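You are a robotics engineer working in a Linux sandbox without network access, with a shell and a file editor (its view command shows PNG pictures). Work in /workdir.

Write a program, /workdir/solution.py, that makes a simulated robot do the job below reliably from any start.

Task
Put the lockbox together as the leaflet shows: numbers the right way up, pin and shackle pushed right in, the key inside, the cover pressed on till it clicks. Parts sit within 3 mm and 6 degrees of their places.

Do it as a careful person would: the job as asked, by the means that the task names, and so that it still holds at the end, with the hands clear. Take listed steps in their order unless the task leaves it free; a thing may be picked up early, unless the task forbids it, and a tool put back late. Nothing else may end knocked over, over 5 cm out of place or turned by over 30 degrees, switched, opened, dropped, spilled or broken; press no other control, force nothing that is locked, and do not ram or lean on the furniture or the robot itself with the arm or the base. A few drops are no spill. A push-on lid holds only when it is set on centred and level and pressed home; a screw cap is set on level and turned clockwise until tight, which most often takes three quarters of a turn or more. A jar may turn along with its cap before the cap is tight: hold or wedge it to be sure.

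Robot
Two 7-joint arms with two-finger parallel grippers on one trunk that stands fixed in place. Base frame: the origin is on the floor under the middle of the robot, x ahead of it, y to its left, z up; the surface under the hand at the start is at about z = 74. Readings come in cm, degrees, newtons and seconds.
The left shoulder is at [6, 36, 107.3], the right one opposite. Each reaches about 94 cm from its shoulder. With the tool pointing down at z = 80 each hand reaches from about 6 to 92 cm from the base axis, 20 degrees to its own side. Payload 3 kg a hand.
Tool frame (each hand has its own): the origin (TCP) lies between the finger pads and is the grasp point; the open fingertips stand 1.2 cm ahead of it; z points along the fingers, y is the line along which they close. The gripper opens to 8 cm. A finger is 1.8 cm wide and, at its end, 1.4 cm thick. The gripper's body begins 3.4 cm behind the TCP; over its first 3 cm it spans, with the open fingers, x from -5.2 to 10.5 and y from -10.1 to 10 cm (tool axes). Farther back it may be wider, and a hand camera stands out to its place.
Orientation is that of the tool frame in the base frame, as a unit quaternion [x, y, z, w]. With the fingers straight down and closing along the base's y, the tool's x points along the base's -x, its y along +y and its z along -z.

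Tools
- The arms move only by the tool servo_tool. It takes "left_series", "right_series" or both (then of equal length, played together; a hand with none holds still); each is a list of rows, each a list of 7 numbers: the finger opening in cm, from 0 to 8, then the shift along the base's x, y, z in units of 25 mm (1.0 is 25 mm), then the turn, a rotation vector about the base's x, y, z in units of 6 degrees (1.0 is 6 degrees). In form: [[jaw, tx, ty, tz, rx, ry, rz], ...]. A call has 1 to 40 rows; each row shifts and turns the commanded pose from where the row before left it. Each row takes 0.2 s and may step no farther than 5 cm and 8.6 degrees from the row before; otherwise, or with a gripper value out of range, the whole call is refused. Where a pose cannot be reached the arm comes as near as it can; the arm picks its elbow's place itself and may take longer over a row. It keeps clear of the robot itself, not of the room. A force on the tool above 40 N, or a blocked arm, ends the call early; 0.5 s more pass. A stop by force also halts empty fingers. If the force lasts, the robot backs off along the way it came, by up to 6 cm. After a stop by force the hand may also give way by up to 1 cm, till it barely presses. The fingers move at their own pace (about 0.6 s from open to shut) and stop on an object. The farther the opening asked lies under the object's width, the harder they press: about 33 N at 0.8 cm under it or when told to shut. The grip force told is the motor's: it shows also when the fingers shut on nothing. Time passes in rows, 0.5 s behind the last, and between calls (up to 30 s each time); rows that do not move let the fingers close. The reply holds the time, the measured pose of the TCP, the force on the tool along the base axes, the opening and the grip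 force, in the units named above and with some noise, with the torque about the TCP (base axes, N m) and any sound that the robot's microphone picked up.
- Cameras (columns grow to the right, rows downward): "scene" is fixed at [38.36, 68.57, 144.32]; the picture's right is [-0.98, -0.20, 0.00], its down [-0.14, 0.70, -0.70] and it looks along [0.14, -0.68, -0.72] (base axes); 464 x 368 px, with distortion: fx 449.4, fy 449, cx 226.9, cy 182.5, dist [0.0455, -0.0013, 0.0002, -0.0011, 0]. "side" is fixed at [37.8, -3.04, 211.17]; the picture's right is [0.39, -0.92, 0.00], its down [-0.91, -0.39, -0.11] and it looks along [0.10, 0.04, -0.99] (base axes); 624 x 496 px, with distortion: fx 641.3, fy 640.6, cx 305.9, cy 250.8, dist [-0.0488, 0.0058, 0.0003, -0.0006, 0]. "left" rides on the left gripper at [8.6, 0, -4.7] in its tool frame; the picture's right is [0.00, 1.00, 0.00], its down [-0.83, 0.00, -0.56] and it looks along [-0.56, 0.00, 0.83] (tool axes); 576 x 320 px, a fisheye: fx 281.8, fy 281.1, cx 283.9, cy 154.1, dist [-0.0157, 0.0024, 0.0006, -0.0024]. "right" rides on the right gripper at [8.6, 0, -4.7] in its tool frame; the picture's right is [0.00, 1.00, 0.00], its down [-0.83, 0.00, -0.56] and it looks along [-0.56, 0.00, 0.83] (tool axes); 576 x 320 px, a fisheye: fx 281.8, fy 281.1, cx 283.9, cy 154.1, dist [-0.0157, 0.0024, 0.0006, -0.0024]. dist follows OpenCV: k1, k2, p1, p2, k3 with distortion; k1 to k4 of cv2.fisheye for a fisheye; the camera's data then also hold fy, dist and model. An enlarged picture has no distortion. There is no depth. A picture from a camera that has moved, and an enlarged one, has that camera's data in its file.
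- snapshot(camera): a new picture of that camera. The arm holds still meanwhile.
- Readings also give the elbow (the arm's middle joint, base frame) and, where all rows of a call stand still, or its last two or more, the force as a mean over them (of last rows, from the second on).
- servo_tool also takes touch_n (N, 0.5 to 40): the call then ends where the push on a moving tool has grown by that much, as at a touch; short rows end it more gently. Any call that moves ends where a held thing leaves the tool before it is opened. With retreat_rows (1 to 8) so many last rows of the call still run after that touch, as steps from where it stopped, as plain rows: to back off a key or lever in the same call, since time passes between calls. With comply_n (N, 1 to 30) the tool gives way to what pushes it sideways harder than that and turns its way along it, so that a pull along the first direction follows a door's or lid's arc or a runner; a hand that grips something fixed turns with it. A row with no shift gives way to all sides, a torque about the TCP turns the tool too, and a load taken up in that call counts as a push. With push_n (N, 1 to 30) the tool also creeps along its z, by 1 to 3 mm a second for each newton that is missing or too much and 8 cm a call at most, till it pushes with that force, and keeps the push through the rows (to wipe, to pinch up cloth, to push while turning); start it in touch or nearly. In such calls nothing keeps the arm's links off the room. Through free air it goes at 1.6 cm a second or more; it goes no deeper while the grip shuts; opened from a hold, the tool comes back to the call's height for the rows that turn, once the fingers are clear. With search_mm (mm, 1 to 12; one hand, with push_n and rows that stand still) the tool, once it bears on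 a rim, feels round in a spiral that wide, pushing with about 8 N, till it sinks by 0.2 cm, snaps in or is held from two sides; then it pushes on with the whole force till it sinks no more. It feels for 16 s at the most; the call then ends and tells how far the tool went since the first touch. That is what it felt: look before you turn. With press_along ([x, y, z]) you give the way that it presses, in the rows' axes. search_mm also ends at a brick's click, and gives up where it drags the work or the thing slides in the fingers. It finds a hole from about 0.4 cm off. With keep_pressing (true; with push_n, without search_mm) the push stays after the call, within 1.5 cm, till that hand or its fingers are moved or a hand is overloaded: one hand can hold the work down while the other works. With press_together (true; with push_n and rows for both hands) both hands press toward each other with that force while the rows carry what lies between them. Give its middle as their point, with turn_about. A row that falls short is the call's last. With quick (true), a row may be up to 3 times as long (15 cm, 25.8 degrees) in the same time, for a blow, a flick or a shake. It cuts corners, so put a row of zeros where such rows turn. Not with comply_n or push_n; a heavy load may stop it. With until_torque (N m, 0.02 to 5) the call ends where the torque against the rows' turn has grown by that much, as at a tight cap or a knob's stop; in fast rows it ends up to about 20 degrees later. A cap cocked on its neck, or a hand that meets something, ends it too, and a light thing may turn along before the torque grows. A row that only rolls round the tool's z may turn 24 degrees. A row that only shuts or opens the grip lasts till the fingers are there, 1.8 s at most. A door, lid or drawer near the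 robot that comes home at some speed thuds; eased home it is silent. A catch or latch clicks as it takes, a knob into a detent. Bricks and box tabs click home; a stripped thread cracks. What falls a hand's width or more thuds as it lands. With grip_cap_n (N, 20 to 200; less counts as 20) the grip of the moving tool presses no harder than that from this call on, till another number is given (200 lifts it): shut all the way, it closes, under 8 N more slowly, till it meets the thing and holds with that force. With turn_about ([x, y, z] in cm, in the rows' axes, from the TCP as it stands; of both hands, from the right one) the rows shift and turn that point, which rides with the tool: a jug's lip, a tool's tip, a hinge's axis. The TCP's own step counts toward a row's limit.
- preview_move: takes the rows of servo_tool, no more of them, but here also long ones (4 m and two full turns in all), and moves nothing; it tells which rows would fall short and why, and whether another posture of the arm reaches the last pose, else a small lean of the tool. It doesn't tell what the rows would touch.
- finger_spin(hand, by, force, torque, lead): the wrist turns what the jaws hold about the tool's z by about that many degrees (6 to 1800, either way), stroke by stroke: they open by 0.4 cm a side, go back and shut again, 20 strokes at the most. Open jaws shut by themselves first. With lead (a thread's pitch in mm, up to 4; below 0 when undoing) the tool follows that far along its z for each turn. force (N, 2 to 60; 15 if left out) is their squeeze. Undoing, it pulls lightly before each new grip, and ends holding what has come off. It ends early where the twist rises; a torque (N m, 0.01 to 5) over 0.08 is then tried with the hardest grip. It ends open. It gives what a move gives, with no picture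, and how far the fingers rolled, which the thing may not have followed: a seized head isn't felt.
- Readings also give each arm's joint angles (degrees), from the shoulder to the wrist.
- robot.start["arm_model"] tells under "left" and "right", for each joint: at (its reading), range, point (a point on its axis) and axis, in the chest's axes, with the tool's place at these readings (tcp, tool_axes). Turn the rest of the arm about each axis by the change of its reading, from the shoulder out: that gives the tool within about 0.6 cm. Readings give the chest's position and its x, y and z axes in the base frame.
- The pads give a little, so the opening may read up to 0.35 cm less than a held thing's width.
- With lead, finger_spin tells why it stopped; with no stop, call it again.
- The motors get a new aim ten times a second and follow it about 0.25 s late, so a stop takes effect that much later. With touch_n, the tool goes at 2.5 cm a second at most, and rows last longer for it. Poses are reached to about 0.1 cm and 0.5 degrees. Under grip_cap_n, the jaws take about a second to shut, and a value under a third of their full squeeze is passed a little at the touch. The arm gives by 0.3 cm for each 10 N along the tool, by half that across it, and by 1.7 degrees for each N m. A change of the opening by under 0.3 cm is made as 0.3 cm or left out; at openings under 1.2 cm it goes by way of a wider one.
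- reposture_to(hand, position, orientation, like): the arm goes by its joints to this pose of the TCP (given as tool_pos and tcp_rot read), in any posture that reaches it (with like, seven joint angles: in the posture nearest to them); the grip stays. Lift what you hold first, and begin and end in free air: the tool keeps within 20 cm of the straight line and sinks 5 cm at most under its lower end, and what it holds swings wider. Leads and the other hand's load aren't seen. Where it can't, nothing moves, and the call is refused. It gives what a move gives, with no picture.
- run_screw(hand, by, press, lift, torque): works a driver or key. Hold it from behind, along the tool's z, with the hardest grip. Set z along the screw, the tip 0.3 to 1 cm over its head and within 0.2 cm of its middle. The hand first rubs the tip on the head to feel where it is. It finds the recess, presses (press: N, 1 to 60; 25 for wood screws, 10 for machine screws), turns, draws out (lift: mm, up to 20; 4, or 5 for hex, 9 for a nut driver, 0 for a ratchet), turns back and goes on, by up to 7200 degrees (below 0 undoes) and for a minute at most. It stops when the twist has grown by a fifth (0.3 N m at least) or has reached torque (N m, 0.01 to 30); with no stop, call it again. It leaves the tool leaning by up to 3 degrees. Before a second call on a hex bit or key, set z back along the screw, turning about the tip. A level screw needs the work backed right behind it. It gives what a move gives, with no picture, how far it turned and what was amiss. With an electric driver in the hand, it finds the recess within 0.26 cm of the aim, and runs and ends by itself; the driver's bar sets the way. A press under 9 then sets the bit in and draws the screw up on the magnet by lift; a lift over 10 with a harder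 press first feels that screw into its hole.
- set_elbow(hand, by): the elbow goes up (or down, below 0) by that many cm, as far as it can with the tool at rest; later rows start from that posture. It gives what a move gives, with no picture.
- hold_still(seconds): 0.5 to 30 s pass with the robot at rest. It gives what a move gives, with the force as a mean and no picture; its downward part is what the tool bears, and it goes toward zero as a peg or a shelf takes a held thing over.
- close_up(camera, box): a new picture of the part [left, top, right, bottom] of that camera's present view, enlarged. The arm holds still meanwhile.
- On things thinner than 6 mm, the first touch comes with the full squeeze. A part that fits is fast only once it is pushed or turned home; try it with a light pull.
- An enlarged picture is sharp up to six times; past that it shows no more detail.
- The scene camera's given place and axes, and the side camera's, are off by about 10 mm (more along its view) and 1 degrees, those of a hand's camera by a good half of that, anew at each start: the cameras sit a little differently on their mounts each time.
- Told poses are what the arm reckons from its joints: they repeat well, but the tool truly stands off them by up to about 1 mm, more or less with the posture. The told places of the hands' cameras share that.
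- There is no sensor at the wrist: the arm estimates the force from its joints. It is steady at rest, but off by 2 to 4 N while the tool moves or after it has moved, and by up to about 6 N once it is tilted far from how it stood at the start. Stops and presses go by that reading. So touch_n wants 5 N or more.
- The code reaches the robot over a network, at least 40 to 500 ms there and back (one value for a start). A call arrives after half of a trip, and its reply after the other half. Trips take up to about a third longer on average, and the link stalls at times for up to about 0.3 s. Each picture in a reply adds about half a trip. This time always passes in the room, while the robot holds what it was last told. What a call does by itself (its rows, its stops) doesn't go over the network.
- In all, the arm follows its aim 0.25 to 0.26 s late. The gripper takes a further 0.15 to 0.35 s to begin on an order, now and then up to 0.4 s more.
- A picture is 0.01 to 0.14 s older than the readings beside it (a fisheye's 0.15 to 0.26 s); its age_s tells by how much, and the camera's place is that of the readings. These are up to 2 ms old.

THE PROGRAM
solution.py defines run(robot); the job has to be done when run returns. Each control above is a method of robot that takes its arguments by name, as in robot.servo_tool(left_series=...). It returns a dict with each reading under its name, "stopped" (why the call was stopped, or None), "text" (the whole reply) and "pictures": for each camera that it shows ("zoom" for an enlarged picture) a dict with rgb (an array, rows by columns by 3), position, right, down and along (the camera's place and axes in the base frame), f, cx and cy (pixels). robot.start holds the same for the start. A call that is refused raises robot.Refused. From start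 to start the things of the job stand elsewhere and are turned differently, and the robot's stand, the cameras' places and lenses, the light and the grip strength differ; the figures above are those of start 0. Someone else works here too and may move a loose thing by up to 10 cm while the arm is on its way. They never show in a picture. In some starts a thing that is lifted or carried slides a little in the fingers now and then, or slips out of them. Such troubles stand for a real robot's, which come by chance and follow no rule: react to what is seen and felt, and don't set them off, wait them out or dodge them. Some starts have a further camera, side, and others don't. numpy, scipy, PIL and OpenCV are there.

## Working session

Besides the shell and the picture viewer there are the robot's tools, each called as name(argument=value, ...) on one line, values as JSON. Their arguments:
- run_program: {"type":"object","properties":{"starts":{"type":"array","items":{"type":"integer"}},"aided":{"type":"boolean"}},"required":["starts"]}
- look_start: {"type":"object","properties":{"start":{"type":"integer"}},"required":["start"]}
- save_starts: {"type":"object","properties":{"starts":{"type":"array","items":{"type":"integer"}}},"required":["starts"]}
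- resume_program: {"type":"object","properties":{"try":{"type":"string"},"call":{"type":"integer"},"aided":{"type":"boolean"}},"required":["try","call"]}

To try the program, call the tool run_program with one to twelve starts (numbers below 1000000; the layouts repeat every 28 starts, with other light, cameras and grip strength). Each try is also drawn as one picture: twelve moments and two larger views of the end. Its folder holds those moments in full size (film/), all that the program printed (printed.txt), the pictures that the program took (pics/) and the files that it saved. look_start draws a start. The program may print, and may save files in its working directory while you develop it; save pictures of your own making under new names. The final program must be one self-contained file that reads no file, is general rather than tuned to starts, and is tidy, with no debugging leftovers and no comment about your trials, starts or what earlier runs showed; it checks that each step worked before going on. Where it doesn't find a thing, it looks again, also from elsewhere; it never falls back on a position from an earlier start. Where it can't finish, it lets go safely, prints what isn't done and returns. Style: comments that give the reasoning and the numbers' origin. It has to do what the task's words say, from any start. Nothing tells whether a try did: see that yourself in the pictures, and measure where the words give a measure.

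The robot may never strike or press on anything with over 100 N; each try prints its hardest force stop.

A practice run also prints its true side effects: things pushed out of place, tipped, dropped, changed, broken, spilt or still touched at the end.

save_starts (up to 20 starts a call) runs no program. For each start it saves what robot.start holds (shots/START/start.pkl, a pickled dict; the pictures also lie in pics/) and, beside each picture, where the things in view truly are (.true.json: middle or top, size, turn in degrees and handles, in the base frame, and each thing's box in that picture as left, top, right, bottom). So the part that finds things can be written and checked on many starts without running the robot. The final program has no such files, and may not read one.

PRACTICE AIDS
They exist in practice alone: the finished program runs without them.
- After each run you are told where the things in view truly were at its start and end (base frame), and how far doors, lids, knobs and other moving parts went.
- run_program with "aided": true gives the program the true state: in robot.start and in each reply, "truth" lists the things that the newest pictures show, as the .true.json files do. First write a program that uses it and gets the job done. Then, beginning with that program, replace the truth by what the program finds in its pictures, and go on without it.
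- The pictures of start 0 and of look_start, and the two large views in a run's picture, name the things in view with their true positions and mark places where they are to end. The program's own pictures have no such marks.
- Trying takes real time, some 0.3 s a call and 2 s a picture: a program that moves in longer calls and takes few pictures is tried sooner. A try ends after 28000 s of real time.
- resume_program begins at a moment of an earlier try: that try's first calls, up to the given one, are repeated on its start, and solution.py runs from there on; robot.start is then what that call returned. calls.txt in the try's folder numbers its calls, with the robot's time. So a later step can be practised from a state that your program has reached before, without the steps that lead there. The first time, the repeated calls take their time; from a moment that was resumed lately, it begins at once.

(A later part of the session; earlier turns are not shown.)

```bash
cd /workdir; cat src/50_find.py src/60_scene.py
```

```text
# ---------------------------------------------------------------------------
# Finding and measuring the parts
# ---------------------------------------------------------------------------

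# How far a pixel differs from the table in a channel, in logarithms. Each limit lies about midway
# between the material and its nearest rival: shadow, the table, wood, and wood again.
TINTS = {"dark": ("slate", -0.42), "wood": ("steel", 0.22), "brass": ("brass", -0.48), "red": ("red", -0.5)}


@dataclass(frozen=True, eq=False)
class Rest:
    """A way for a part to lie, and how to look for it."""
    part: Part
    lift: np.ndarray  # its pose over the spot of the table under its origin
    tint: str
    anchor: tuple  # this point of the part lies...
    near: float  # ...within so many cm of the tint (if negative: so far inside it)
    step: float  # between the places that are tried
    turn: float  # between the yaws that are tried; no edge is then missed by much over half a step
    guise: Part = None  # how the part looks there, if not as it does in the hand

    @property
    def looks(self):
        return self.guise or self.part


CASE_STANDING = Rest(CASE, shift(0, 0, 3.82), "dark", (0, 0, 0), -2.0, 0.5, 5)
COVER_LYING = Rest(COVER, shift(0, 0, 2.0), "dark", (0, 0, 0.35), -2.0, 0.6, 6)
COVER_ON_TABLE = replace(COVER_LYING, lift=shift(0, 0, 1.5))
WHEEL_STANDING = Rest(WHEEL, shift(0, 0, 1.55), "dark", (0, 0, 0), 1.0, 0.25, 12)
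PIN_LYING = Rest(PIN, shift(0, 0, 0.43) @ turn(Y, -3.3), "brass", (3.8, 0, 0), 0.3, 0.25, 3)
PIN_IN_GROOVE = replace(PIN_LYING, lift=shift(0, 0, 1.5))
# Steel mirrors what it lies on and has a shadow beside it: on wood only its colour tells it apart,
# and on the table either side of its outline may be the darker one.
SHACKLE_ON_BLOCK = Rest(SHACKLE, shift(0, 0, 2.2), "wood", (0, -1, -0.4), -1.0, 0.3, 5, replace(
    SHACKLE, channel="steel", edges=lambda eye: (lambda e: select(e, e.points[:, 1] < 1.6))(shackle_edges(eye))))
SHACKLE_LYING = Rest(SHACKLE, shift(0, 0, 0.39), "dark", (0, 4.1, 0), 0.3, 0.3, 5, replace(
    SHACKLE, edges=lambda eye: (lambda e: e._replace(inward=0 * e.inward))(shackle_edges(eye))))
KEY_LYING = Rest(KEY, shift(0, 0, 0.5), "red", (-1.56, 0, 0.4), -0.5, 0.2, 8)

# In the order of search: what is found first is not mistaken for something else later.
RESTS = {COVER: [COVER_LYING], KEY: [KEY_LYING], PIN: [PIN_LYING], SHACKLE: [SHACKLE_ON_BLOCK], WHEEL: [WHEEL_STANDING]}

FLAT = (1, 1, 0.03, 0.05, 0.05, 8)  # spreads for a part that may only slide and turn on a level face


def level_grid(xs, ys, z):
    return np.stack(np.broadcast_arrays(np.asarray(xs, float)[:, None], np.asarray(ys, float)[None], z), -1)


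def silhouette(view, T, low, high, margin=0.0):
    """The pixels that a posed box covers."""
    mask = np.zeros(view.rgb.shape[:2], np.uint8)
    pixels = np.clip(view.project(corners(T, low, high, margin)), -5000, 5000)
    return cv2.fillConvexPoly(mask, cv2.convexHull(pixels.astype(np.int32)), 1) > 0


def mounted(model, T):
    """A model as it is seen from a frame in which it has the pose T."""
    return lambda eye: placed(T, model(carry(inverse(T), eye)))


def sweep(part, view, T, yaws, offsets, blur, screens, pivot=(0, 0, 0)):
    """Poses and merits of the part, turned from T about an upright axis through its pivot, and slid."""
    poses, merit = [], []
    for yaw in yaws:
        turned = pose(carry(T, pivot)) @ turn(Z, yaw) @ pose(-carry(T, pivot)) @ T
        moves = np.tile(np.eye(4), (len(offsets), 1, 1))
        moves[:, :3, 3] = offsets @ turned[:3, :3]
        poses.append(turned @ moves)
        merit.append(merits(part.edges, turned, [view], moves, part.channel, blur, screens))
    return np.concatenate(poses), np.concatenate(merit)


def refine(part, T, view, spread, screens=(), frame=None):
    """Fits a part that is known to within 3 mm. The spreads hold in the given frame, by default its own."""
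    frame = T if frame is None else frame
    model = mounted(part.edges, inverse(frame) @ T)
    found = fit(model, frame, [view], spread, part.channel, 0.25, screens)
    found = fit(model, found.T, [view], spread, part.channel, 0.08, screens, prior=frame)
    return Fit(found.T @ inverse(frame) @ T, found.score)


def measure(part, T, view, radius, angle, screens=()):
    """A part that has slid up to radius cm and turned up to angle degrees from T."""
    steps = np.arange(-radius, radius + 0.01, 0.15)
    yaw_step = math.degrees(0.25 / np.linalg.norm(part.high[:2]))
    yaws = np.linspace(-angle, angle, 2 * math.ceil(angle / yaw_step) + 1)
    poses, merit = sweep(part, view, T, yaws, level_grid(steps, steps, 0.0).reshape(-1, 3), 0.12, screens)
    T = poses[merit.argmax()]
    return refine(part, T, view, FLAT, screens, pose(T[:3, 3]))


def measure_cover(T, views, screens=()):
    """The cover may lean on something, by up to about 25 degrees."""
    for moves, blur in ((grid((0.6, 0.3), (0.6, 0.3), (0.9, 0.3), (27, 3), (24, 4), (6, 3)), 0.3),
                        (grid((0.3, 0.15), (0.45, 0.15), (0.3, 0.15), (3, 1.5), (3, 1.5), (2, 1)), 0.12)):
        T = search(COVER.edges, T, views, moves, COVER.channel, blur, screens).T
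    return fit(COVER.edges, T, views, (1, 1, 1, 9, 9, 9), COVER.channel, 0.25, screens)


def measure_held(part, T, view, screens):
    """Between the pads a part can slide along the tool's x and z, and turn about its y."""
    spread = (0.3, 0.1, 0.3, 0.5, 4, 1.5)
    found = refine(part, T, view, spread, screens, view.tool)
    if found.score < 0.7:
        held = inverse(view.tool) @ T
        frame = search(mounted(part.edges, held), view.tool, [view],
                       grid((1, 0.1), 0, (1, 0.1), 0, (15, 1), 0), part.channel, 0.1, screens).T
        found = max(found, refine(part, frame @ held, view, spread, screens, frame), key=lambda f: f.score)
    return found


def measure_slide(part, T, view, way, distances, screens):
    """A part that has gone one of these distances along a way."""
    moves = np.array([pose(distance * way @ T[:3, :3]) for distance in distances])
    T = search(part.edges, T, [view], moves, part.channel, 0.08, screens).T
    return Fit(T, fit(part.edges, T, [view], (0.05, 0.05, 0.05, 0.1, 0.1, 0.3), part.channel, 0.1, screens).score)


class Overview:
    """A view from well above the table, with its pixels sorted by material."""

    def __init__(self, view, table):
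        self.view, self.table = view, table
        self.hand = [(view.tool, *box) for box in finger_boxes(8.0)]
        self.usable = ~np.any([silhouette(view, *finger, 0.35) for finger in self.hand], 0)
        self.untaken = self.usable.copy()  # the pixels that no thing has been found in yet
        # Most of the work area is bare table, so the median there is the table's colour.
        pixels = view.project(level_grid(range(36, 80), range(-40, 40), table))
        u, v = pixels[view.holds(pixels)].astype(int).T
        self.tints = {}
        for tint, (channel, limit) in TINTS.items():
            image = view.channel(channel)
            self.tints[tint] = (image - np.median(image[v, u])) / limit > 1
        self.tints["dark"] &= ~self.tints["wood"]

    def at(self, mask, points):
        """A mask's values at points in the room; False outside the usable picture."""
        pixels = self.view.project(points)
        inside = self.view.holds(pixels)
        u, v = np.moveaxis(np.where(inside[..., None], np.rint(pixels), 0).astype(int), -1, 0)
        return inside & (mask & self.usable)[v, u]

    def spots(self, rest):
        """Groups of places where a rest's anchor may be."""
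        level = self.table + carry(rest.lift, rest.anchor)[2]
        near = rest.near * self.view.f / (self.view.eye[2] - level)
        mask = self.tints[rest.tint] & self.untaken
        if near < 0:
            # Windows, letters and the shackle's legs leave holes in a tint.
            mask = cv2.morphologyEx(np.uint8(mask), cv2.MORPH_CLOSE, np.ones((2 * int(-0.6 * near) + 1,) * 2))
            mask = ndimage.distance_transform_edt(ndimage.binary_fill_holes(mask)) > -near
        elif mask.any():
            mask = ndimage.distance_transform_edt(~mask) <= near
        labels, count = ndimage.label(mask)
        for label in range(1, count + 1):
            places = self.view.on_level(np.argwhere(labels == label)[:, ::-1], level)
            places = places[unit(self.view.eye - places)[:, 2] > 0.7]  # seen within 45 degrees of the vertical
            places = np.unique(np.rint(places[:, :2] / rest.step), axis=0) * rest.step
            if len(places):
                yield np.c_[places, np.full(len(places), level)]

    def candidates(self, rest):
        """Fits of a part, scored by how strong and how complete its edges are."""
        part = rest.looks
        for places in self.spots(rest):
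            middle = places.mean(0)
            poses, merit = sweep(part, self.view, pose(middle - carry(rest.lift, rest.anchor)) @ rest.lift,
                                 np.arange(0, 180 if part is WHEEL else 360, rest.turn), places - middle,
                                 0.7 * rest.step, self.hand, rest.anchor)
            # Wheels may stand close together, in one group.
            for _ in range(3 if part is WHEEL else 1):
                if merit.max() > 0.2:
                    T = poses[merit.argmax()]
                    found = refine(part, T, self.view, FLAT, self.hand, pose(T[:3, 3]))
                    sharp = search(part.edges, found.T, [self.view], np.eye(4)[None], part.channel, 0.08, self.hand)
                    yield Fit(found.T, sharp.score * (0.5 + 0.5 * found.score))
                    merit[np.linalg.norm(poses[:, :3, 3] - T[:3, 3], axis=1) < 1.5] = -1


def find_leaflet(view, table):
    """It faces the robot from the far side of the work area."""
    T = shift(82, 0, table) @ turn(Z, -90)
    rough = search(LEAFLET.edges, T, [view], grid((32, 1), (22, 1), 0, 0, 0, (24, 4)), blur=0.8)
    return search(LEAFLET.edges, rough.T, [view], grid((1.2, 0.3), (1.2, 0.3), 0, 0, 0, (4, 1)), blur=0.3)


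def find_near_edge(view, table):
    """The table's edge on the robot's side, as a pose whose x points onto the table."""
    T = shift(28, view.eye[1], table)
    moves = grid((16, 0.25), 0, 0, 0, 0, (10, 1))
    merit = merits(lambda eye: line((0, -22, 0), (0, 22, 0), -X, 0.5), T, [view], moves, blur=0.3)
    # The robot's own base has straight edges too, but they lie nearer.
    clear = merit > 0.5 * merit.max()
    farthest = clear & (moves[:, 0, 3] > moves[clear, 0, 3].max() - 2)
    return T @ moves[np.where(farthest, merit, -1).argmax()]


# The digits 0 to 9 as one stroke each, in hundredths of a cm to the right and down from their middles.
DIGITS = (((-11, -27), (11, -27), (11, 27), (-11, 27), (-11, -27)),
          ((-7, -20), (3, -27), (3, 28)),
          ((-11, -16), (-11, -27), (11, -27), (11, -10), (-11, 17), (-11, 27), (11, 27)),
          ((-11, -16), (-11, -27), (11, -27), (11, -2), (0, -2), (11, -2), (11, 27), (-11, 27), (-11, 15)),
          ((6, 27), (6, -27), (-12, 13), (12, 13)),
          ((11, -27), (-9, -27), (-11, -4), (11, -7), (11, 27), (-11, 27), (-11, 16)),
          ((-11, -5), (11, -5), (11, 27), (-11, 27), (-11, -27), (11, -27), (11, -19)),
          ((-11, -27), (11, -27), (-4, 27)),
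          ((11, -2), (11, -27), (-11, -27), (-11, -2), (11, -2), (11, 27), (-11, 27), (-11, -2)),
          ((11, 5), (-11, 5), (-11, -27), (11, -27), (11, 27), (-11, 27), (-11, 19)))


def digit_strip():
    """The ink on a wheel's band (10 cm round), with a row for each degree."""
    canvas = np.zeros((1000, 58), np.uint8)
    strokes = [np.int32(stroke) + (29, 50 + 100 * digit) for digit, stroke in enumerate(DIGITS)]
    cv2.polylines(canvas, strokes, False, 255, 10)
    return cv2.GaussianBlur(cv2.resize(np.float32(canvas), (21, 360), interpolation=cv2.INTER_AREA), (0, 0), 1.0)


def digits_upright(view, W):
    """Above 0 if the digits of the wheel at W stand upright toward its y; the size tells how clearly."""
    eye = carry(inverse(W), view.eye)
    angle = math.atan2(-eye[1], eye[2]) + np.radians(np.arange(-66, 67))[:, None]
    x = np.radians(np.arange(-13, 14)) * 1.595
    band = np.stack(np.broadcast_arrays(x, -1.595 * np.sin(angle), 1.595 * np.cos(angle)), -1)
    grey = np.nan_to_num(view.sample(view.channel("grey"), view.project(carry(W, band))))
    # Each row is compared with its own white, as the band darkens round the wheel.
    ink = np.float32(1 - np.exp(grey - grey.max(1, keepdims=True)))
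    strip = np.tile(digit_strip(), (2, 1))
    misfits = [1 - max(cv2.matchTemplate(strip, seen[:, k:k + 21].copy(), cv2.TM_CCOEFF_NORMED).max()
                       for k in range(7)) for seen in (ink, ink[::-1, ::-1])]
    return math.log(misfits[1] / misfits[0])


# ---------------------------------------------------------------------------
# The table: what lies where, and where there is room
# ---------------------------------------------------------------------------

CELL, MAP_CORNER, MAP_SHAPE = 0.25, np.array([10.0, -70.0]), (440, 560)
WOOD_HEIGHT = 2.4  # of the highest block
LEAST_SCORE = 0.25  # of a candidate in an overview; true parts reach 0.3 to 0.9


def cells(points):
    index = np.clip(((points[..., :2] - MAP_CORNER) / CELL).astype(int), 0, np.subtract(MAP_SHAPE, 1))
    return index[..., 0], index[..., 1]


def footprint(T, low, high, margin=0.0):
    """The cells under a posed box."""
    outline = cv2.convexHull(np.int32(np.c_[cells(corners(T, low, high, margin))[::-1]]))
    return cv2.fillConvexPoly(np.zeros(MAP_SHAPE, np.uint8), outline, 1) > 0


def disc(radius):
    return cv2.getStructuringElement(cv2.MORPH_ELLIPSE, (2 * round(radius / CELL) + 1,) * 2)


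@functools.cache
def body_points(part, spacing):
    """The cover counts as plate, handle and what hangs under it, the leaflet as a wedge."""
    if part is LEAFLET:
        points = level_grid(np.arange(-22, 22, spacing), np.arange(-0.7, 20, spacing), 0.0).reshape(-1, 3)
        points[:, 2] = np.minimum((points[:, 1] + 0.8) * math.tan(math.radians(LEAFLET_SLOPE)), 27.5)
        return points
    if part is COVER:
        return skin([(part.low, (3.9, 7.2, 0.35)), ((-1.7, -3.3, 0), (1.7, -2.0, 1.55))], spacing)
    return skin([(part.low, part.high)], spacing)


class Thing:
    """A part where it is. Its rest is None once it has been put into the case."""

    def __init__(self, part, rest, T):
        self.part, self.rest, self.T = part, rest, T
        self.read = part is not WHEEL  # only a close look tells which way up a wheel's digits are

    def box(self):
        return self.T, self.part.low, self.part.high


class Scene:
    def __init__(self, views, leaflet, edge, table):
        self.table, self.things = table, []
        self.overviews = [Overview(view, table) for view in views]
        self.fixed = np.full(MAP_SHAPE, -np.inf)
        places = level_grid(*(low + CELL * (np.arange(n) + 0.5) for low, n in zip(MAP_CORNER, MAP_SHAPE)), table)
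        self.top = carry(inverse(edge), places)[..., 0] > 0.5
        if leaflet is not None:
            self.stamp(self.fixed, LEAFLET, leaflet)
        for overview in self.overviews:
            view = overview.view
            under = view.on_level(np.moveaxis(np.indices(view.rgb.shape[:2])[::-1], 0, -1), table)
            overview.untaken &= self.top[cells(under)] & (abs(under[..., 1]) < 56)
            if leaflet is not None:
                overview.untaken &= ~silhouette(view, leaflet @ turn(X, LEAFLET_SLOPE), (-21.5, 0, -0.3), (21.5, 31, 0))
        self.places = places
        self.bare = self.top & np.any([o.at(~o.tints["dark"] & ~o.tints["wood"], places) for o in self.overviews], 0)
        # A point inside a block is covered by wood, or by something dark, from wherever it is seen.
        inside = places + 0.9 * Z
        wood = np.any([o.at(o.tints["wood"] & o.untaken, inside) for o in self.overviews], 0)
        wood &= ~np.any([o.at(~o.tints["wood"] & ~o.tints["dark"], inside) for o in self.overviews], 0)
        self.wood = cv2.morphologyEx(np.uint8(wood), cv2.MORPH_CLOSE, disc(0.75)) > 0

    # --- finding

    def find(self, rests, count, doubted):
        """Adds the best candidates for a part. Those at doubted places have failed a closer look."""
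        found, heights = [], self.heights()
        for rest in rests if count else ():
            for overview in self.overviews:
                for T, score, _ in overview.candidates(rest):
                    doubts = sum(np.linalg.norm(T[:2, 3] - place) < 1.5 for place in doubted)
                    # The slots in the wooden holder and the borders of dark things look much like wheels.
                    doubts += rest.part is WHEEL and heights[cells(T[:3, 3])] > self.table
                    if score > LEAST_SCORE:
                        found.append((score * 0.6 ** doubts, Thing(rest.part, rest, T)))
        taken = []
        for _, thing in sorted(found, key=lambda candidate: -candidate[0]):
            if len(taken) < count and all(gap(thing.T, other.T)[0] > 1.6 for other in taken):
                taken.append(thing)
        for thing in taken:
            if thing.part is COVER:
                self.tilt_cover(thing)
            if thing.part is PIN and self.wood_round(thing.T @ shift(-1.5, 0, 0)) > 0.7:
                thing.rest, thing.T = PIN_IN_GROOVE, self.on_table(thing.T, PIN_IN_GROOVE)
            self.add(thing)

    def tilt_cover(self, cover):
        ends = corners(*cover.box())
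        nearest = sorted(self.overviews, key=lambda o: (-o.at(o.usable, ends).sum(), gap(o.view.camera, cover.T)[0]))
        views, hands = [o.view for o in nearest[:2]], nearest[0].hand + nearest[1].hand
        cover.T = max((measure_cover(cover.T @ turn(Z, yaw), views, hands) for yaw in (0, 180)),
                      key=lambda found: found.score).T

    def wood_round(self, T):
        """The share of wood on a circle round a place."""
        return self.wood[cells(T[:3, 3] + 1.4 * ring(0, 1, 16).points[:, [1, 2, 0]])].mean()

    def add(self, thing):
        self.things.append(thing)
        for overview in self.overviews:
            overview.untaken &= ~silhouette(overview.view, *thing.box(), 0.3)
        if thing.rest in (PIN_LYING, KEY_LYING):
            self.wood &= ~footprint(*thing.box(), 0.6)  # brass and red pass for wood
        if thing.part is not COVER:
            self.bare |= footprint(*thing.box(), 1.0) & self.top

    def of(self, part):
        return [thing for thing in self.things if thing.part is part and thing.rest]

    @property
    def case(self):
        return next(iter(self.of(CASE)), None)

    def along_with(self, thing):
        """A thing and all that moves when it does."""
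        return [thing] + [other for other in self.things if thing.part is CASE and not other.rest]

    def put(self, thing, T):
        move = T @ inverse(thing.T)
        for other in self.along_with(thing):
            other.T = move @ other.T

    def covered(self, thing, without):
        """Whether the cover lies on a thing."""
        inner = carry(thing.T, 0.8 * body_points(thing.part, 0.5))
        return any(footprint(*cover.box())[cells(inner)].any() and cover.T[2, 3] > thing.T[2, 3]
                   for cover in self.of(COVER) if cover is not thing and cover not in without)

    def on_table(self, T, rest):
        return shift(T[0, 3], T[1, 3], self.table) @ turn(Z, yaw_of(T)) @ rest.lift

    # --- room

    def stamp(self, heights, part, T):
        points = carry(T, body_points(part, 0.15))
        np.maximum.at(heights, cells(points), points[:, 2])

    def heights(self, without=(), margin=0.25, unpropped=None):
        """How high everything stands, widened by a margin, were some things and one's support away."""
        wood = self.wood
        if unpropped and unpropped.rest in (COVER_LYING, PIN_IN_GROOVE, SHACKLE_ON_BLOCK):
            # The pin's head stands out over the holder's edge; the other two lie on top of their blocks.
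            low = (3.0, *PIN.low[1:]) if unpropped.part is PIN else unpropped.part.low
            wood = wood & ~footprint(unpropped.T, low, unpropped.part.high, 0.3 if unpropped.part is COVER else 2.5)
        heights = np.where(wood, np.maximum(self.fixed, self.table + WOOD_HEIGHT), self.fixed)
        for thing in self.things:
            if thing not in without:
                self.stamp(heights, thing.part, thing.T)
        return np.maximum(cv2.dilate(heights + margin, disc(margin)), self.table - 0.05)

    def room(self, heights):
        """For each cell, how far the table is bare all round."""
        return ndimage.distance_transform_edt(self.bare & ~self.wood & (heights < self.table)) * CELL


def clears(points, heights):
    return bool((points[:, 2] > heights[cells(points)]).all())
```

```bash
cd /workdir; cat src/70_plan.py; cat dbg.py
```

```text
# ---------------------------------------------------------------------------
# Planning: which arm takes what, in which grip, and where it goes
# ---------------------------------------------------------------------------

HOVER = 8.0  # from this far above a grip the camera has the part in the middle of its picture
ELBOW_ROOM = 3.0  # left round what is set down: a finger and its way to open


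@dataclass(frozen=True, eq=False)
class Grip:
    G: np.ndarray  # the tool's pose in the part's frame
    width: float  # of the part between the pads
    opening: float
    cost: float  # 0 if the part can go into the case in this grip


def grips(at, yaws, width, opening, cost=0):
    """Upright grips with the TCP at `at`, and leaning ones whose fingertips come just as far down."""
    for yaw in yaws:
        for lean in (0, 12, -12, 24, -24, 36, -36):
            rise = TIP * (math.cos(math.radians(lean)) - 1) + 0.9 * abs(math.sin(math.radians(lean)))
            yield Grip(at @ hand_pose((0, 0, rise), yaw, lean), width, opening, cost + abs(lean) / 12)


def over_pin(x):
    """Upright over a point of a pin that lies on its head and its tip, the fingertips just off the table."""
    return shift(x, 0, 0) @ turn(Y, 3.3) @ shift(0, 0, TIP + 0.09 - carry(PIN_LYING.lift, x * X)[2])


GRIPS = {
    # Over its centre of mass, or beside the pin's head once that is in the way.
    CASE: [*grips(shift(0, 0.3, -1.2), (90, -90), 7.8, 8.0), *grips(shift(0, 2.2, -1.2), (90, -90), 7.8, 8.0, 2.5)],
    # Between the case's other wheels there is room for the fingers only on a wheel's rim.
    WHEEL: [*grips(shift(0, 0, 0.65), (0, 180), 3.0, 4.0), *grips(shift(0, 0, 0.65), (90, -90), 1.2, 2.2, 1)],
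    # Pin and shackle go in with the camera on the case's side, where it sees both. The pin's head
    # is taken so far out that the fingers clear the case when it is home.
    PIN: [*grips(over_pin(4.15), (0,), 1.2, 2.4), *grips(over_pin(4.15), (180,), 1.2, 2.4, 1),
          *grips(over_pin(0), (0, 180), 0.46, 1.6, 3), *grips(over_pin(-2), (0, 180), 0.46, 1.6, 4)],
    SHACKLE: [*grips(shift(0, 1.2, 0.9), (90,), 5.1, 6.3), *grips(shift(0, 1.2, 0.9), (-90,), 5.1, 6.3, 1),
              *grips(shift(0, -0.5, 0.9), (90, -90), 5.1, 6.3, 1), *grips(shift(0, -2.2, 0.9), (90, -90), 5.1, 6.3, 2)],
    KEY: [*grips(shift(-1.56, 0, 1.15), (0, 180), 2.5, 3.6)],
    COVER: [*grips(shift(0, -2.67, 1.75), (0, 180), 1.25, 3.0)],
}
ON_TABLE = {rest.part: rest for rest in
            (CASE_STANDING, WHEEL_STANDING, PIN_LYING, SHACKLE_LYING, KEY_LYING, COVER_ON_TABLE)}


@dataclass(frozen=True, eq=False)
class Step:
    name: str
    part: Part
    home: np.ndarray  # the part's pose in the finished case
    station: tuple  # from there to where it is held while it and the case are measured
    way: np.ndarray = None  # from there to where a part that is pushed in from the side starts

    def at(self, C, offset=(0, 0, 0)):
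        return C @ pose(offset) @ self.home


# In the leaflet's order. Pin and shackle start with their tips 0.5 cm before the wall.
STEPS = [*(Step(f"wheel {k + 1}", WHEEL, pose(AXLE + x * X), (0, 0, 5)) for k, x in enumerate(CRADLES)),
         Step("pin", PIN, pose(AXLE + 0.85 * X), (4, 0, 7), 8.1 * X),
         Step("shackle", SHACKLE, shift(0, 8.36, -1.82), (0, 0, 8), 4.0 * Y),
         Step("key", KEY, shift(0, -5.1, -1.25), (0, 0, 7)),
         Step("cover", COVER, np.eye(4), (0, 0, 10))]


def in_place(step, C, view, screens, done):
    return True


# place: where the thing is to be set down on the table, or None if it goes into the case.
Move = namedtuple("Move", "cost thing arm grip place")


def has_room(arm, T, opening, heights, for_fingers=None):
    """Whether a hand can come down to a pose."""
    return (arm.comfortable(T) and arm.comfortable(raised(T, HOVER)) and clears(carry(T, HAND_POINTS), heights)
            and clears(carry(T, finger_points(opening)), heights if for_fingers is None else for_fingers))


def cheapest(moves):
    return min(moves, key=lambda move: move.cost, default=None)


class Planner:
    """Finds the next move for the steps that are left. It moves nothing."""

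    def __init__(self, arms, scene, steps, mishaps):
        self.arms, self.scene, self.steps, self.mishaps = arms, scene, steps, mishaps
        # By the time of a step, the parts of the earlier ones no longer lie about.
        self.spaces, gone = {}, scene.along_with(scene.case)
        for step in steps:
            gone = gone + scene.of(step.part)
            self.spaces[step] = scene.heights(gone)

    def cost(self, arm, T):
        """An arm likes a pose in the middle of its reach, and none at which something went wrong."""
        gaps = [gap(T, where) for who, where in self.mishaps if who is arm]
        return abs(arm.stretch(T) - 45) / 50 + 1.5 * sum(distance < 1.5 and angle < 8 for distance, angle in gaps)

    def picks(self, thing, without=()):
        if self.scene.covered(thing, without):
            return []
        heights, beside = self.scene.heights(without), self.scene.heights([thing, *without], unpropped=thing)
        return [Move(grip.cost + self.cost(arm, thing.T @ grip.G), thing, arm, grip, None)
                for arm in self.arms for grip in GRIPS[thing.part]
                if has_room(arm, thing.T @ grip.G, grip.opening, heights, beside)]

    def fitters(self, step, C):
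        """The arms and grips with which a step can be done on a case at C."""
        heights = self.spaces[step]
        poses = [step.at(C)] if step.way is None else [step.at(C, step.way * s) for s in (1, 0, 0.5, 0.25, 0.75)]
        if not all(self.scene.top[cells(T[:3, 3])] and clears(carry(T, body_points(step.part, 0.5)), heights)
                   for T in poses):
            return []
        return [(arm, grip) for arm in self.arms for grip in GRIPS[step.part]
                if not grip.cost and all(has_room(arm, T @ grip.G, grip.opening, heights) for T in poses)]

    def site_cost(self, C, picks):
        """How many parts would have to change grips for a case at C; None if a step can't be done there."""
        cost = 0
        for step in sorted(self.steps, key=lambda step: step.way is None):
            fitters = self.fitters(step, C)
            if not fitters or (step.way is not None and self.crowds(step, C)):
                return None
            cost += sum(not any((move.arm, move.grip) in fitters for move in moves)
                        for thing, moves in picks.items() if thing.part is step.part) / (3 if step.part is WHEEL else 1)
        return cost

    def crowds(self, step, C):
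        """Whether what this step leaves standing out of the case would be too near to a later part."""
        taken = footprint(step.at(C), step.part.low, step.part.high, ELBOW_ROOM - 0.5)
        return any(taken[cells(carry(thing.T, grip.G[:3, 3]))] for later in self.steps[self.steps.index(step) + 1:]
                   for thing in self.scene.of(later.part) for grip in GRIPS[later.part][:1])

    def places(self, thing, near):
        """Poses on bare table with room all round, the nearest first; the ways into the case stay free."""
        scene, rest = self.scene, ON_TABLE[thing.part]
        heights = scene.heights(scene.along_with(thing))
        for step in self.steps:
            if step.way is not None and thing.part is not CASE:
                heights[footprint(step.at(scene.case.T, step.way), step.part.low, step.part.high)] = np.inf
        room, outline = scene.room(heights), body_points(thing.part, 1.0)
        spots = level_grid(range(30, 72, 2), range(-40, 41, 2), scene.table).reshape(-1, 3)
        turns = [turn(Z, yaw_of(thing.T) + yaw) @ rest.lift for yaw in sorted(range(-180, 180, 15), key=abs)]
        for spot in sorted(spots, key=lambda spot: np.linalg.norm(spot[:2] - near)):
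            if room[cells(spot)] > ELBOW_ROOM:
                for T in (pose(spot) @ turned for turned in turns):
                    if room[cells(carry(T, outline))].min() > ELBOW_ROOM:
                        yield T

    def relocation(self, thing, near, judge=lambda T: 0):
        """The best way to set a thing down elsewhere; judge gives a place's cost, or None if it won't do."""
        picks, moves = sorted(self.picks(thing), key=lambda move: move.cost), []
        heights = self.scene.heights(self.scene.along_with(thing))
        for T in self.places(thing, near) if picks else ():
            cost = judge(T)
            pick = None if cost is None else next(
                (m for m in picks if has_room(m.arm, T @ m.grip.G, m.grip.opening, heights)), None)
            if pick:
                cost += self.cost(pick.arm, T @ pick.grip.G) + np.linalg.norm(T[:2, 3] - near) / 20
                moves.append(pick._replace(cost=pick.cost + cost, place=T))
                if len(moves) == 60:
                    break
        return cheapest(moves)

    def clearing(self, thing):
        """A way to move a neighbour that keeps the fingers from a thing."""
        for other in sorted(self.scene.things, key=lambda other: gap(other.T, thing.T)[0]):
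            if other.rest and other is not thing and self.picks(thing, self.scene.along_with(other)):
                move = self.case_move() if other.part is CASE else self.aside(other)
                if move:
                    return move
        return None

    def aside(self, thing):
        """A way to set a thing down well clear of where it is."""
        taken = footprint(*thing.box(), ELBOW_ROOM)
        return self.relocation(thing, np.array([45.0, thing.T[1, 3]]), lambda T: (
            None if taken[cells(carry(T, body_points(thing.part, 1.0)))].any() else 0))

    def free_picks(self):
        """How each loose thing could be taken, were the case and the other wheels out of the way."""
        return {thing: self.picks(thing, self.scene.along_with(self.scene.case) + self.scene.of(WHEEL))
                for thing in self.scene.things if thing.rest}

    def case_move(self):
        picks = self.free_picks()
        # Both arms work well in front of the robot's middle.
        return self.relocation(self.scene.case, np.array([44.0, 0.0]), lambda C: self.site_cost(C, picks))

    def next_move(self):
        case, step = self.scene.case, self.steps[0]
        if self.site_cost(case.T, {}) is None:
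            return self.case_move() or self.clearing(case)
        if self.steps == STEPS:
            # Moving the empty case once may save several parts a change of grip.
            move = self.case_move()
            if move and move.cost + 0.5 < self.site_cost(case.T, self.free_picks()):
                return move
        things, fitters = self.scene.of(step.part), self.fitters(step, case.T)
        direct = cheapest(move._replace(cost=move.cost + self.cost(move.arm, step.at(case.T) @ move.grip.G))
                          for thing in things for move in self.picks(thing) if (move.arm, move.grip) in fitters)
        if direct and direct.cost < 3:
            return direct
        for thing in things:
            heights = self.scene.heights([thing])
            move = self.relocation(thing, np.array([48.0, (thing.T[1, 3] + case.T[1, 3]) / 2]), lambda T: min(
                (self.cost(arm, T @ grip.G) for arm, grip in fitters
                 if has_room(arm, T @ grip.G, grip.opening, heights)), default=None))
            if move:
                return move
        return direct or next(filter(None, map(self.clearing, things)), None)


# ===== development hooks =====
import pickle as _pk, time as _tm, traceback as _tb
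np.set_printoptions(suppress=True,precision=2,linewidth=220)
_LOG=[];_ST={'n':0,'job':None,'pic':0}
class _Robot:
    def __init__(s,r): s._r=r;s.start=r.start;s.Refused=r.Refused
    def __getattr__(s,k):
        f=getattr(s._r,k)
        def g(**kw):
            _ST['n']+=1;r=f(**kw)
            if k=='close_up': _ST['pic']+=1
            if r.get('truth'): _ST['truth']=r['truth']
            if k=='servo_tool':
                h=[l for l in r['text'].split('\n') if l.startswith('heard')]
                if r['stopped'] or h: _p('   stop',(r['stopped'] or '')[:90],h)
            if k=='preview_move' and 'fall short' in r['text']: _p('   preview',r['text'][:200].replace('\n',' '))
            return r
        return g
def _p(*a): print('[%d]'%_ST['n'],*a)
def _note(name,view,items,screens=()):
    im=view.rgb[:,:,::-1].copy()
    for k,(m,T) in enumerate(items):
        for q in trace(m,T,view,screens).pixels:
            if abs(q).max()<5000: cv2.circle(im,tuple(np.round(q*16).astype(int)),10,[(0,0,255),(0,255,0),(255,255,0)][k%3],-1,cv2.LINE_AA,4)
    cv2.putText(im,'%d %s'%(_ST['n'],name),(4,16),0,.55,(0,255,255),1)
    cv2.imwrite('n%03d_%s.jpg'%(_ST['n'],name.split()[0]),im,[1,80])
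_look_in=Arm.look_in
def _li(s,box):
    v=_look_in(s,box);v.no=_ST['pic'];v.corr=s.correction;return v
Arm.look_in=_li
def _rec(kind,view,**kw): _LOG.append(dict(kind=kind,no=view.no,call=_ST['n'],corr=view.corr,**kw))
_measure,_mc,_mh,_ms=measure,measure_cover,measure_held,measure_slide
def measure(part,T,view,radius,angle,screens=()):
    f=_measure(part,T,view,radius,angle,screens);_p('  measure',part.name,'%.2f'%f.score,as_six(inverse(T)@f.T)[[0,1,2,5]])
    _note('%s %.2f'%(part.name,f.score),view,[(part.edges,f.T)],screens);_rec('measure',view,part=part.name,T=T,out=f.T,score=f.score,screens=screens);return f
def measure_cover(T,views,screens=()):
    f=_mc(T,views,screens)
    if len(views)==1:
        _p('  measure cover %.2f'%f.score,as_six(inverse(T)@f.T));_note('cover %.2f'%f.score,views[0],[(COVER.edges,f.T)],screens);_rec('cover',views[0],T=T,out=f.T,score=f.score,screens=screens)
    return f
def measure_held(part,T,view,screens):
    f=_mh(part,T,view,screens);_p('  held',part.name,'%.2f'%f.score,as_six(inverse(view.tool)@f.T@inverse(T)@view.tool))
    _note('held %.2f'%f.score,view,[(part.edges,f.T)],screens);_rec('held',view,part=part.name,T=T,out=f.T,score=f.score,screens=screens);return f
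def measure_slide(part,T,view,way,distances,screens):
    f=_ms(part,T,view,way,distances,screens);_p('  slide %.2f'%f.score,'%.2f'%((f.T-T)[:3,3]@way))
    _note('slide %.2f'%f.score,view,[(part.edges,f.T)],screens);_rec('slide',view,T=T,out=f.T,score=f.score,screens=screens,way=way);return f
def _wrap(cls,name,after=None,before=None):
    f=getattr(cls,name)
    def g(s,*a,**k):
        if before: before(s,*a,**k)
        r=f(s,*a,**k)
        if after: after(s,r,*a,**k)
        return r
    setattr(cls,name,g)
def _desc(m):
    return 'none' if not m else '%s at %s %d, %s arm, cost %.1f (grip %d lean %d) %s'%(m.thing.part.name,m.thing.T[:2,3].round(1),yaw_of(m.thing.T),m.arm.name,m.cost,m.grip.cost,np.linalg.norm(lean_and_yaw(m.thing.T@m.grip.G)[0]),'' if m.place is None else '-> %s %d'%(m.place[:2,3],yaw_of(m.place)))
_wrap(Planner,'next_move',lambda s,r:_p('PLAN',s.steps[0].name,':',_desc(r)))
_wrap(Arm,'calibrate',lambda s,r:_p('cal',s.name,'%.2f'%r,as_six(s.correction)))
_wrap(Job,'feel_table',lambda s,r,a:_p('table %.3f'%s.table,a.force))
def _map(job,*a):
    sc=job.scene;_p('SURVEY',*['%s(%.1f %.1f %d)'%(t.part.name,*t.T[:2,3],yaw_of(t.T)) for t in sc.things if t.rest])
    h=sc.heights();im=np.zeros(MAP_SHAPE+(3,),np.uint8);im[sc.bare]=(200,200,200);k=h>job.table
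    im[k]=cv2.applyColorMap(np.uint8(np.clip((h-74)*30,0,255)),cv2.COLORMAP_JET)[k];cv2.imwrite('map%03d.png'%_ST['n'],np.ascontiguousarray(im[::-1,::-1]))
    _LOG.append(dict(kind='survey',call=_ST['n'],views=[(o.view.no,o.view.corr) for o in sc.overviews],table=job.table,done=[STEPS.index(s) for s in job.done],things=[(t.part.name,t.T) for t in sc.things]))
_wrap(Job,'survey',_map)
_wrap(Job,'take',lambda s,r,m:_p('  taken, width',m.arm.width))
_wrap(Job,'lower',lambda s,r,arm,goal,*a:_p('  lowered',(arm.T-goal)[:3,3],arm.force))
_wrap(Job,'slide_home',lambda s,r,arm,step:_p('  slide_home',r,as_six(inverse(step.at(s.scene.case.T))@arm.T@inverse(s.G)),arm.force))
_du=digits_upright
def digits_upright(view,W):
    r=_du(view,W);_p('  digits %.2f'%r);return r
def _rev(job,r,first):
    _p('REVIEW done:',len(job.done))
_ip=in_place
def in_place(step,C,view,screens,done):
    r=_ip(step,C,view,screens,done);_rec('review',view,step=STEPS.index(step),C=C,ok=r,screens=screens,done=[STEPS.index(s) for s in done])
    if step is done[-1]: _note('review',view,[(CASE.edges,C)],screens)
    return r
_wrap(Job,'review',_rev)
_run=run
def run(robot):
    t=_tm.time()
    try: _run(_Robot(robot))
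    except Exception: print(_tb.format_exc())
    _pk.dump(_LOG,open('log.pkl','wb'));_p('real %.0fs pics %d'%(_tm.time()-t,_ST['pic']))
```

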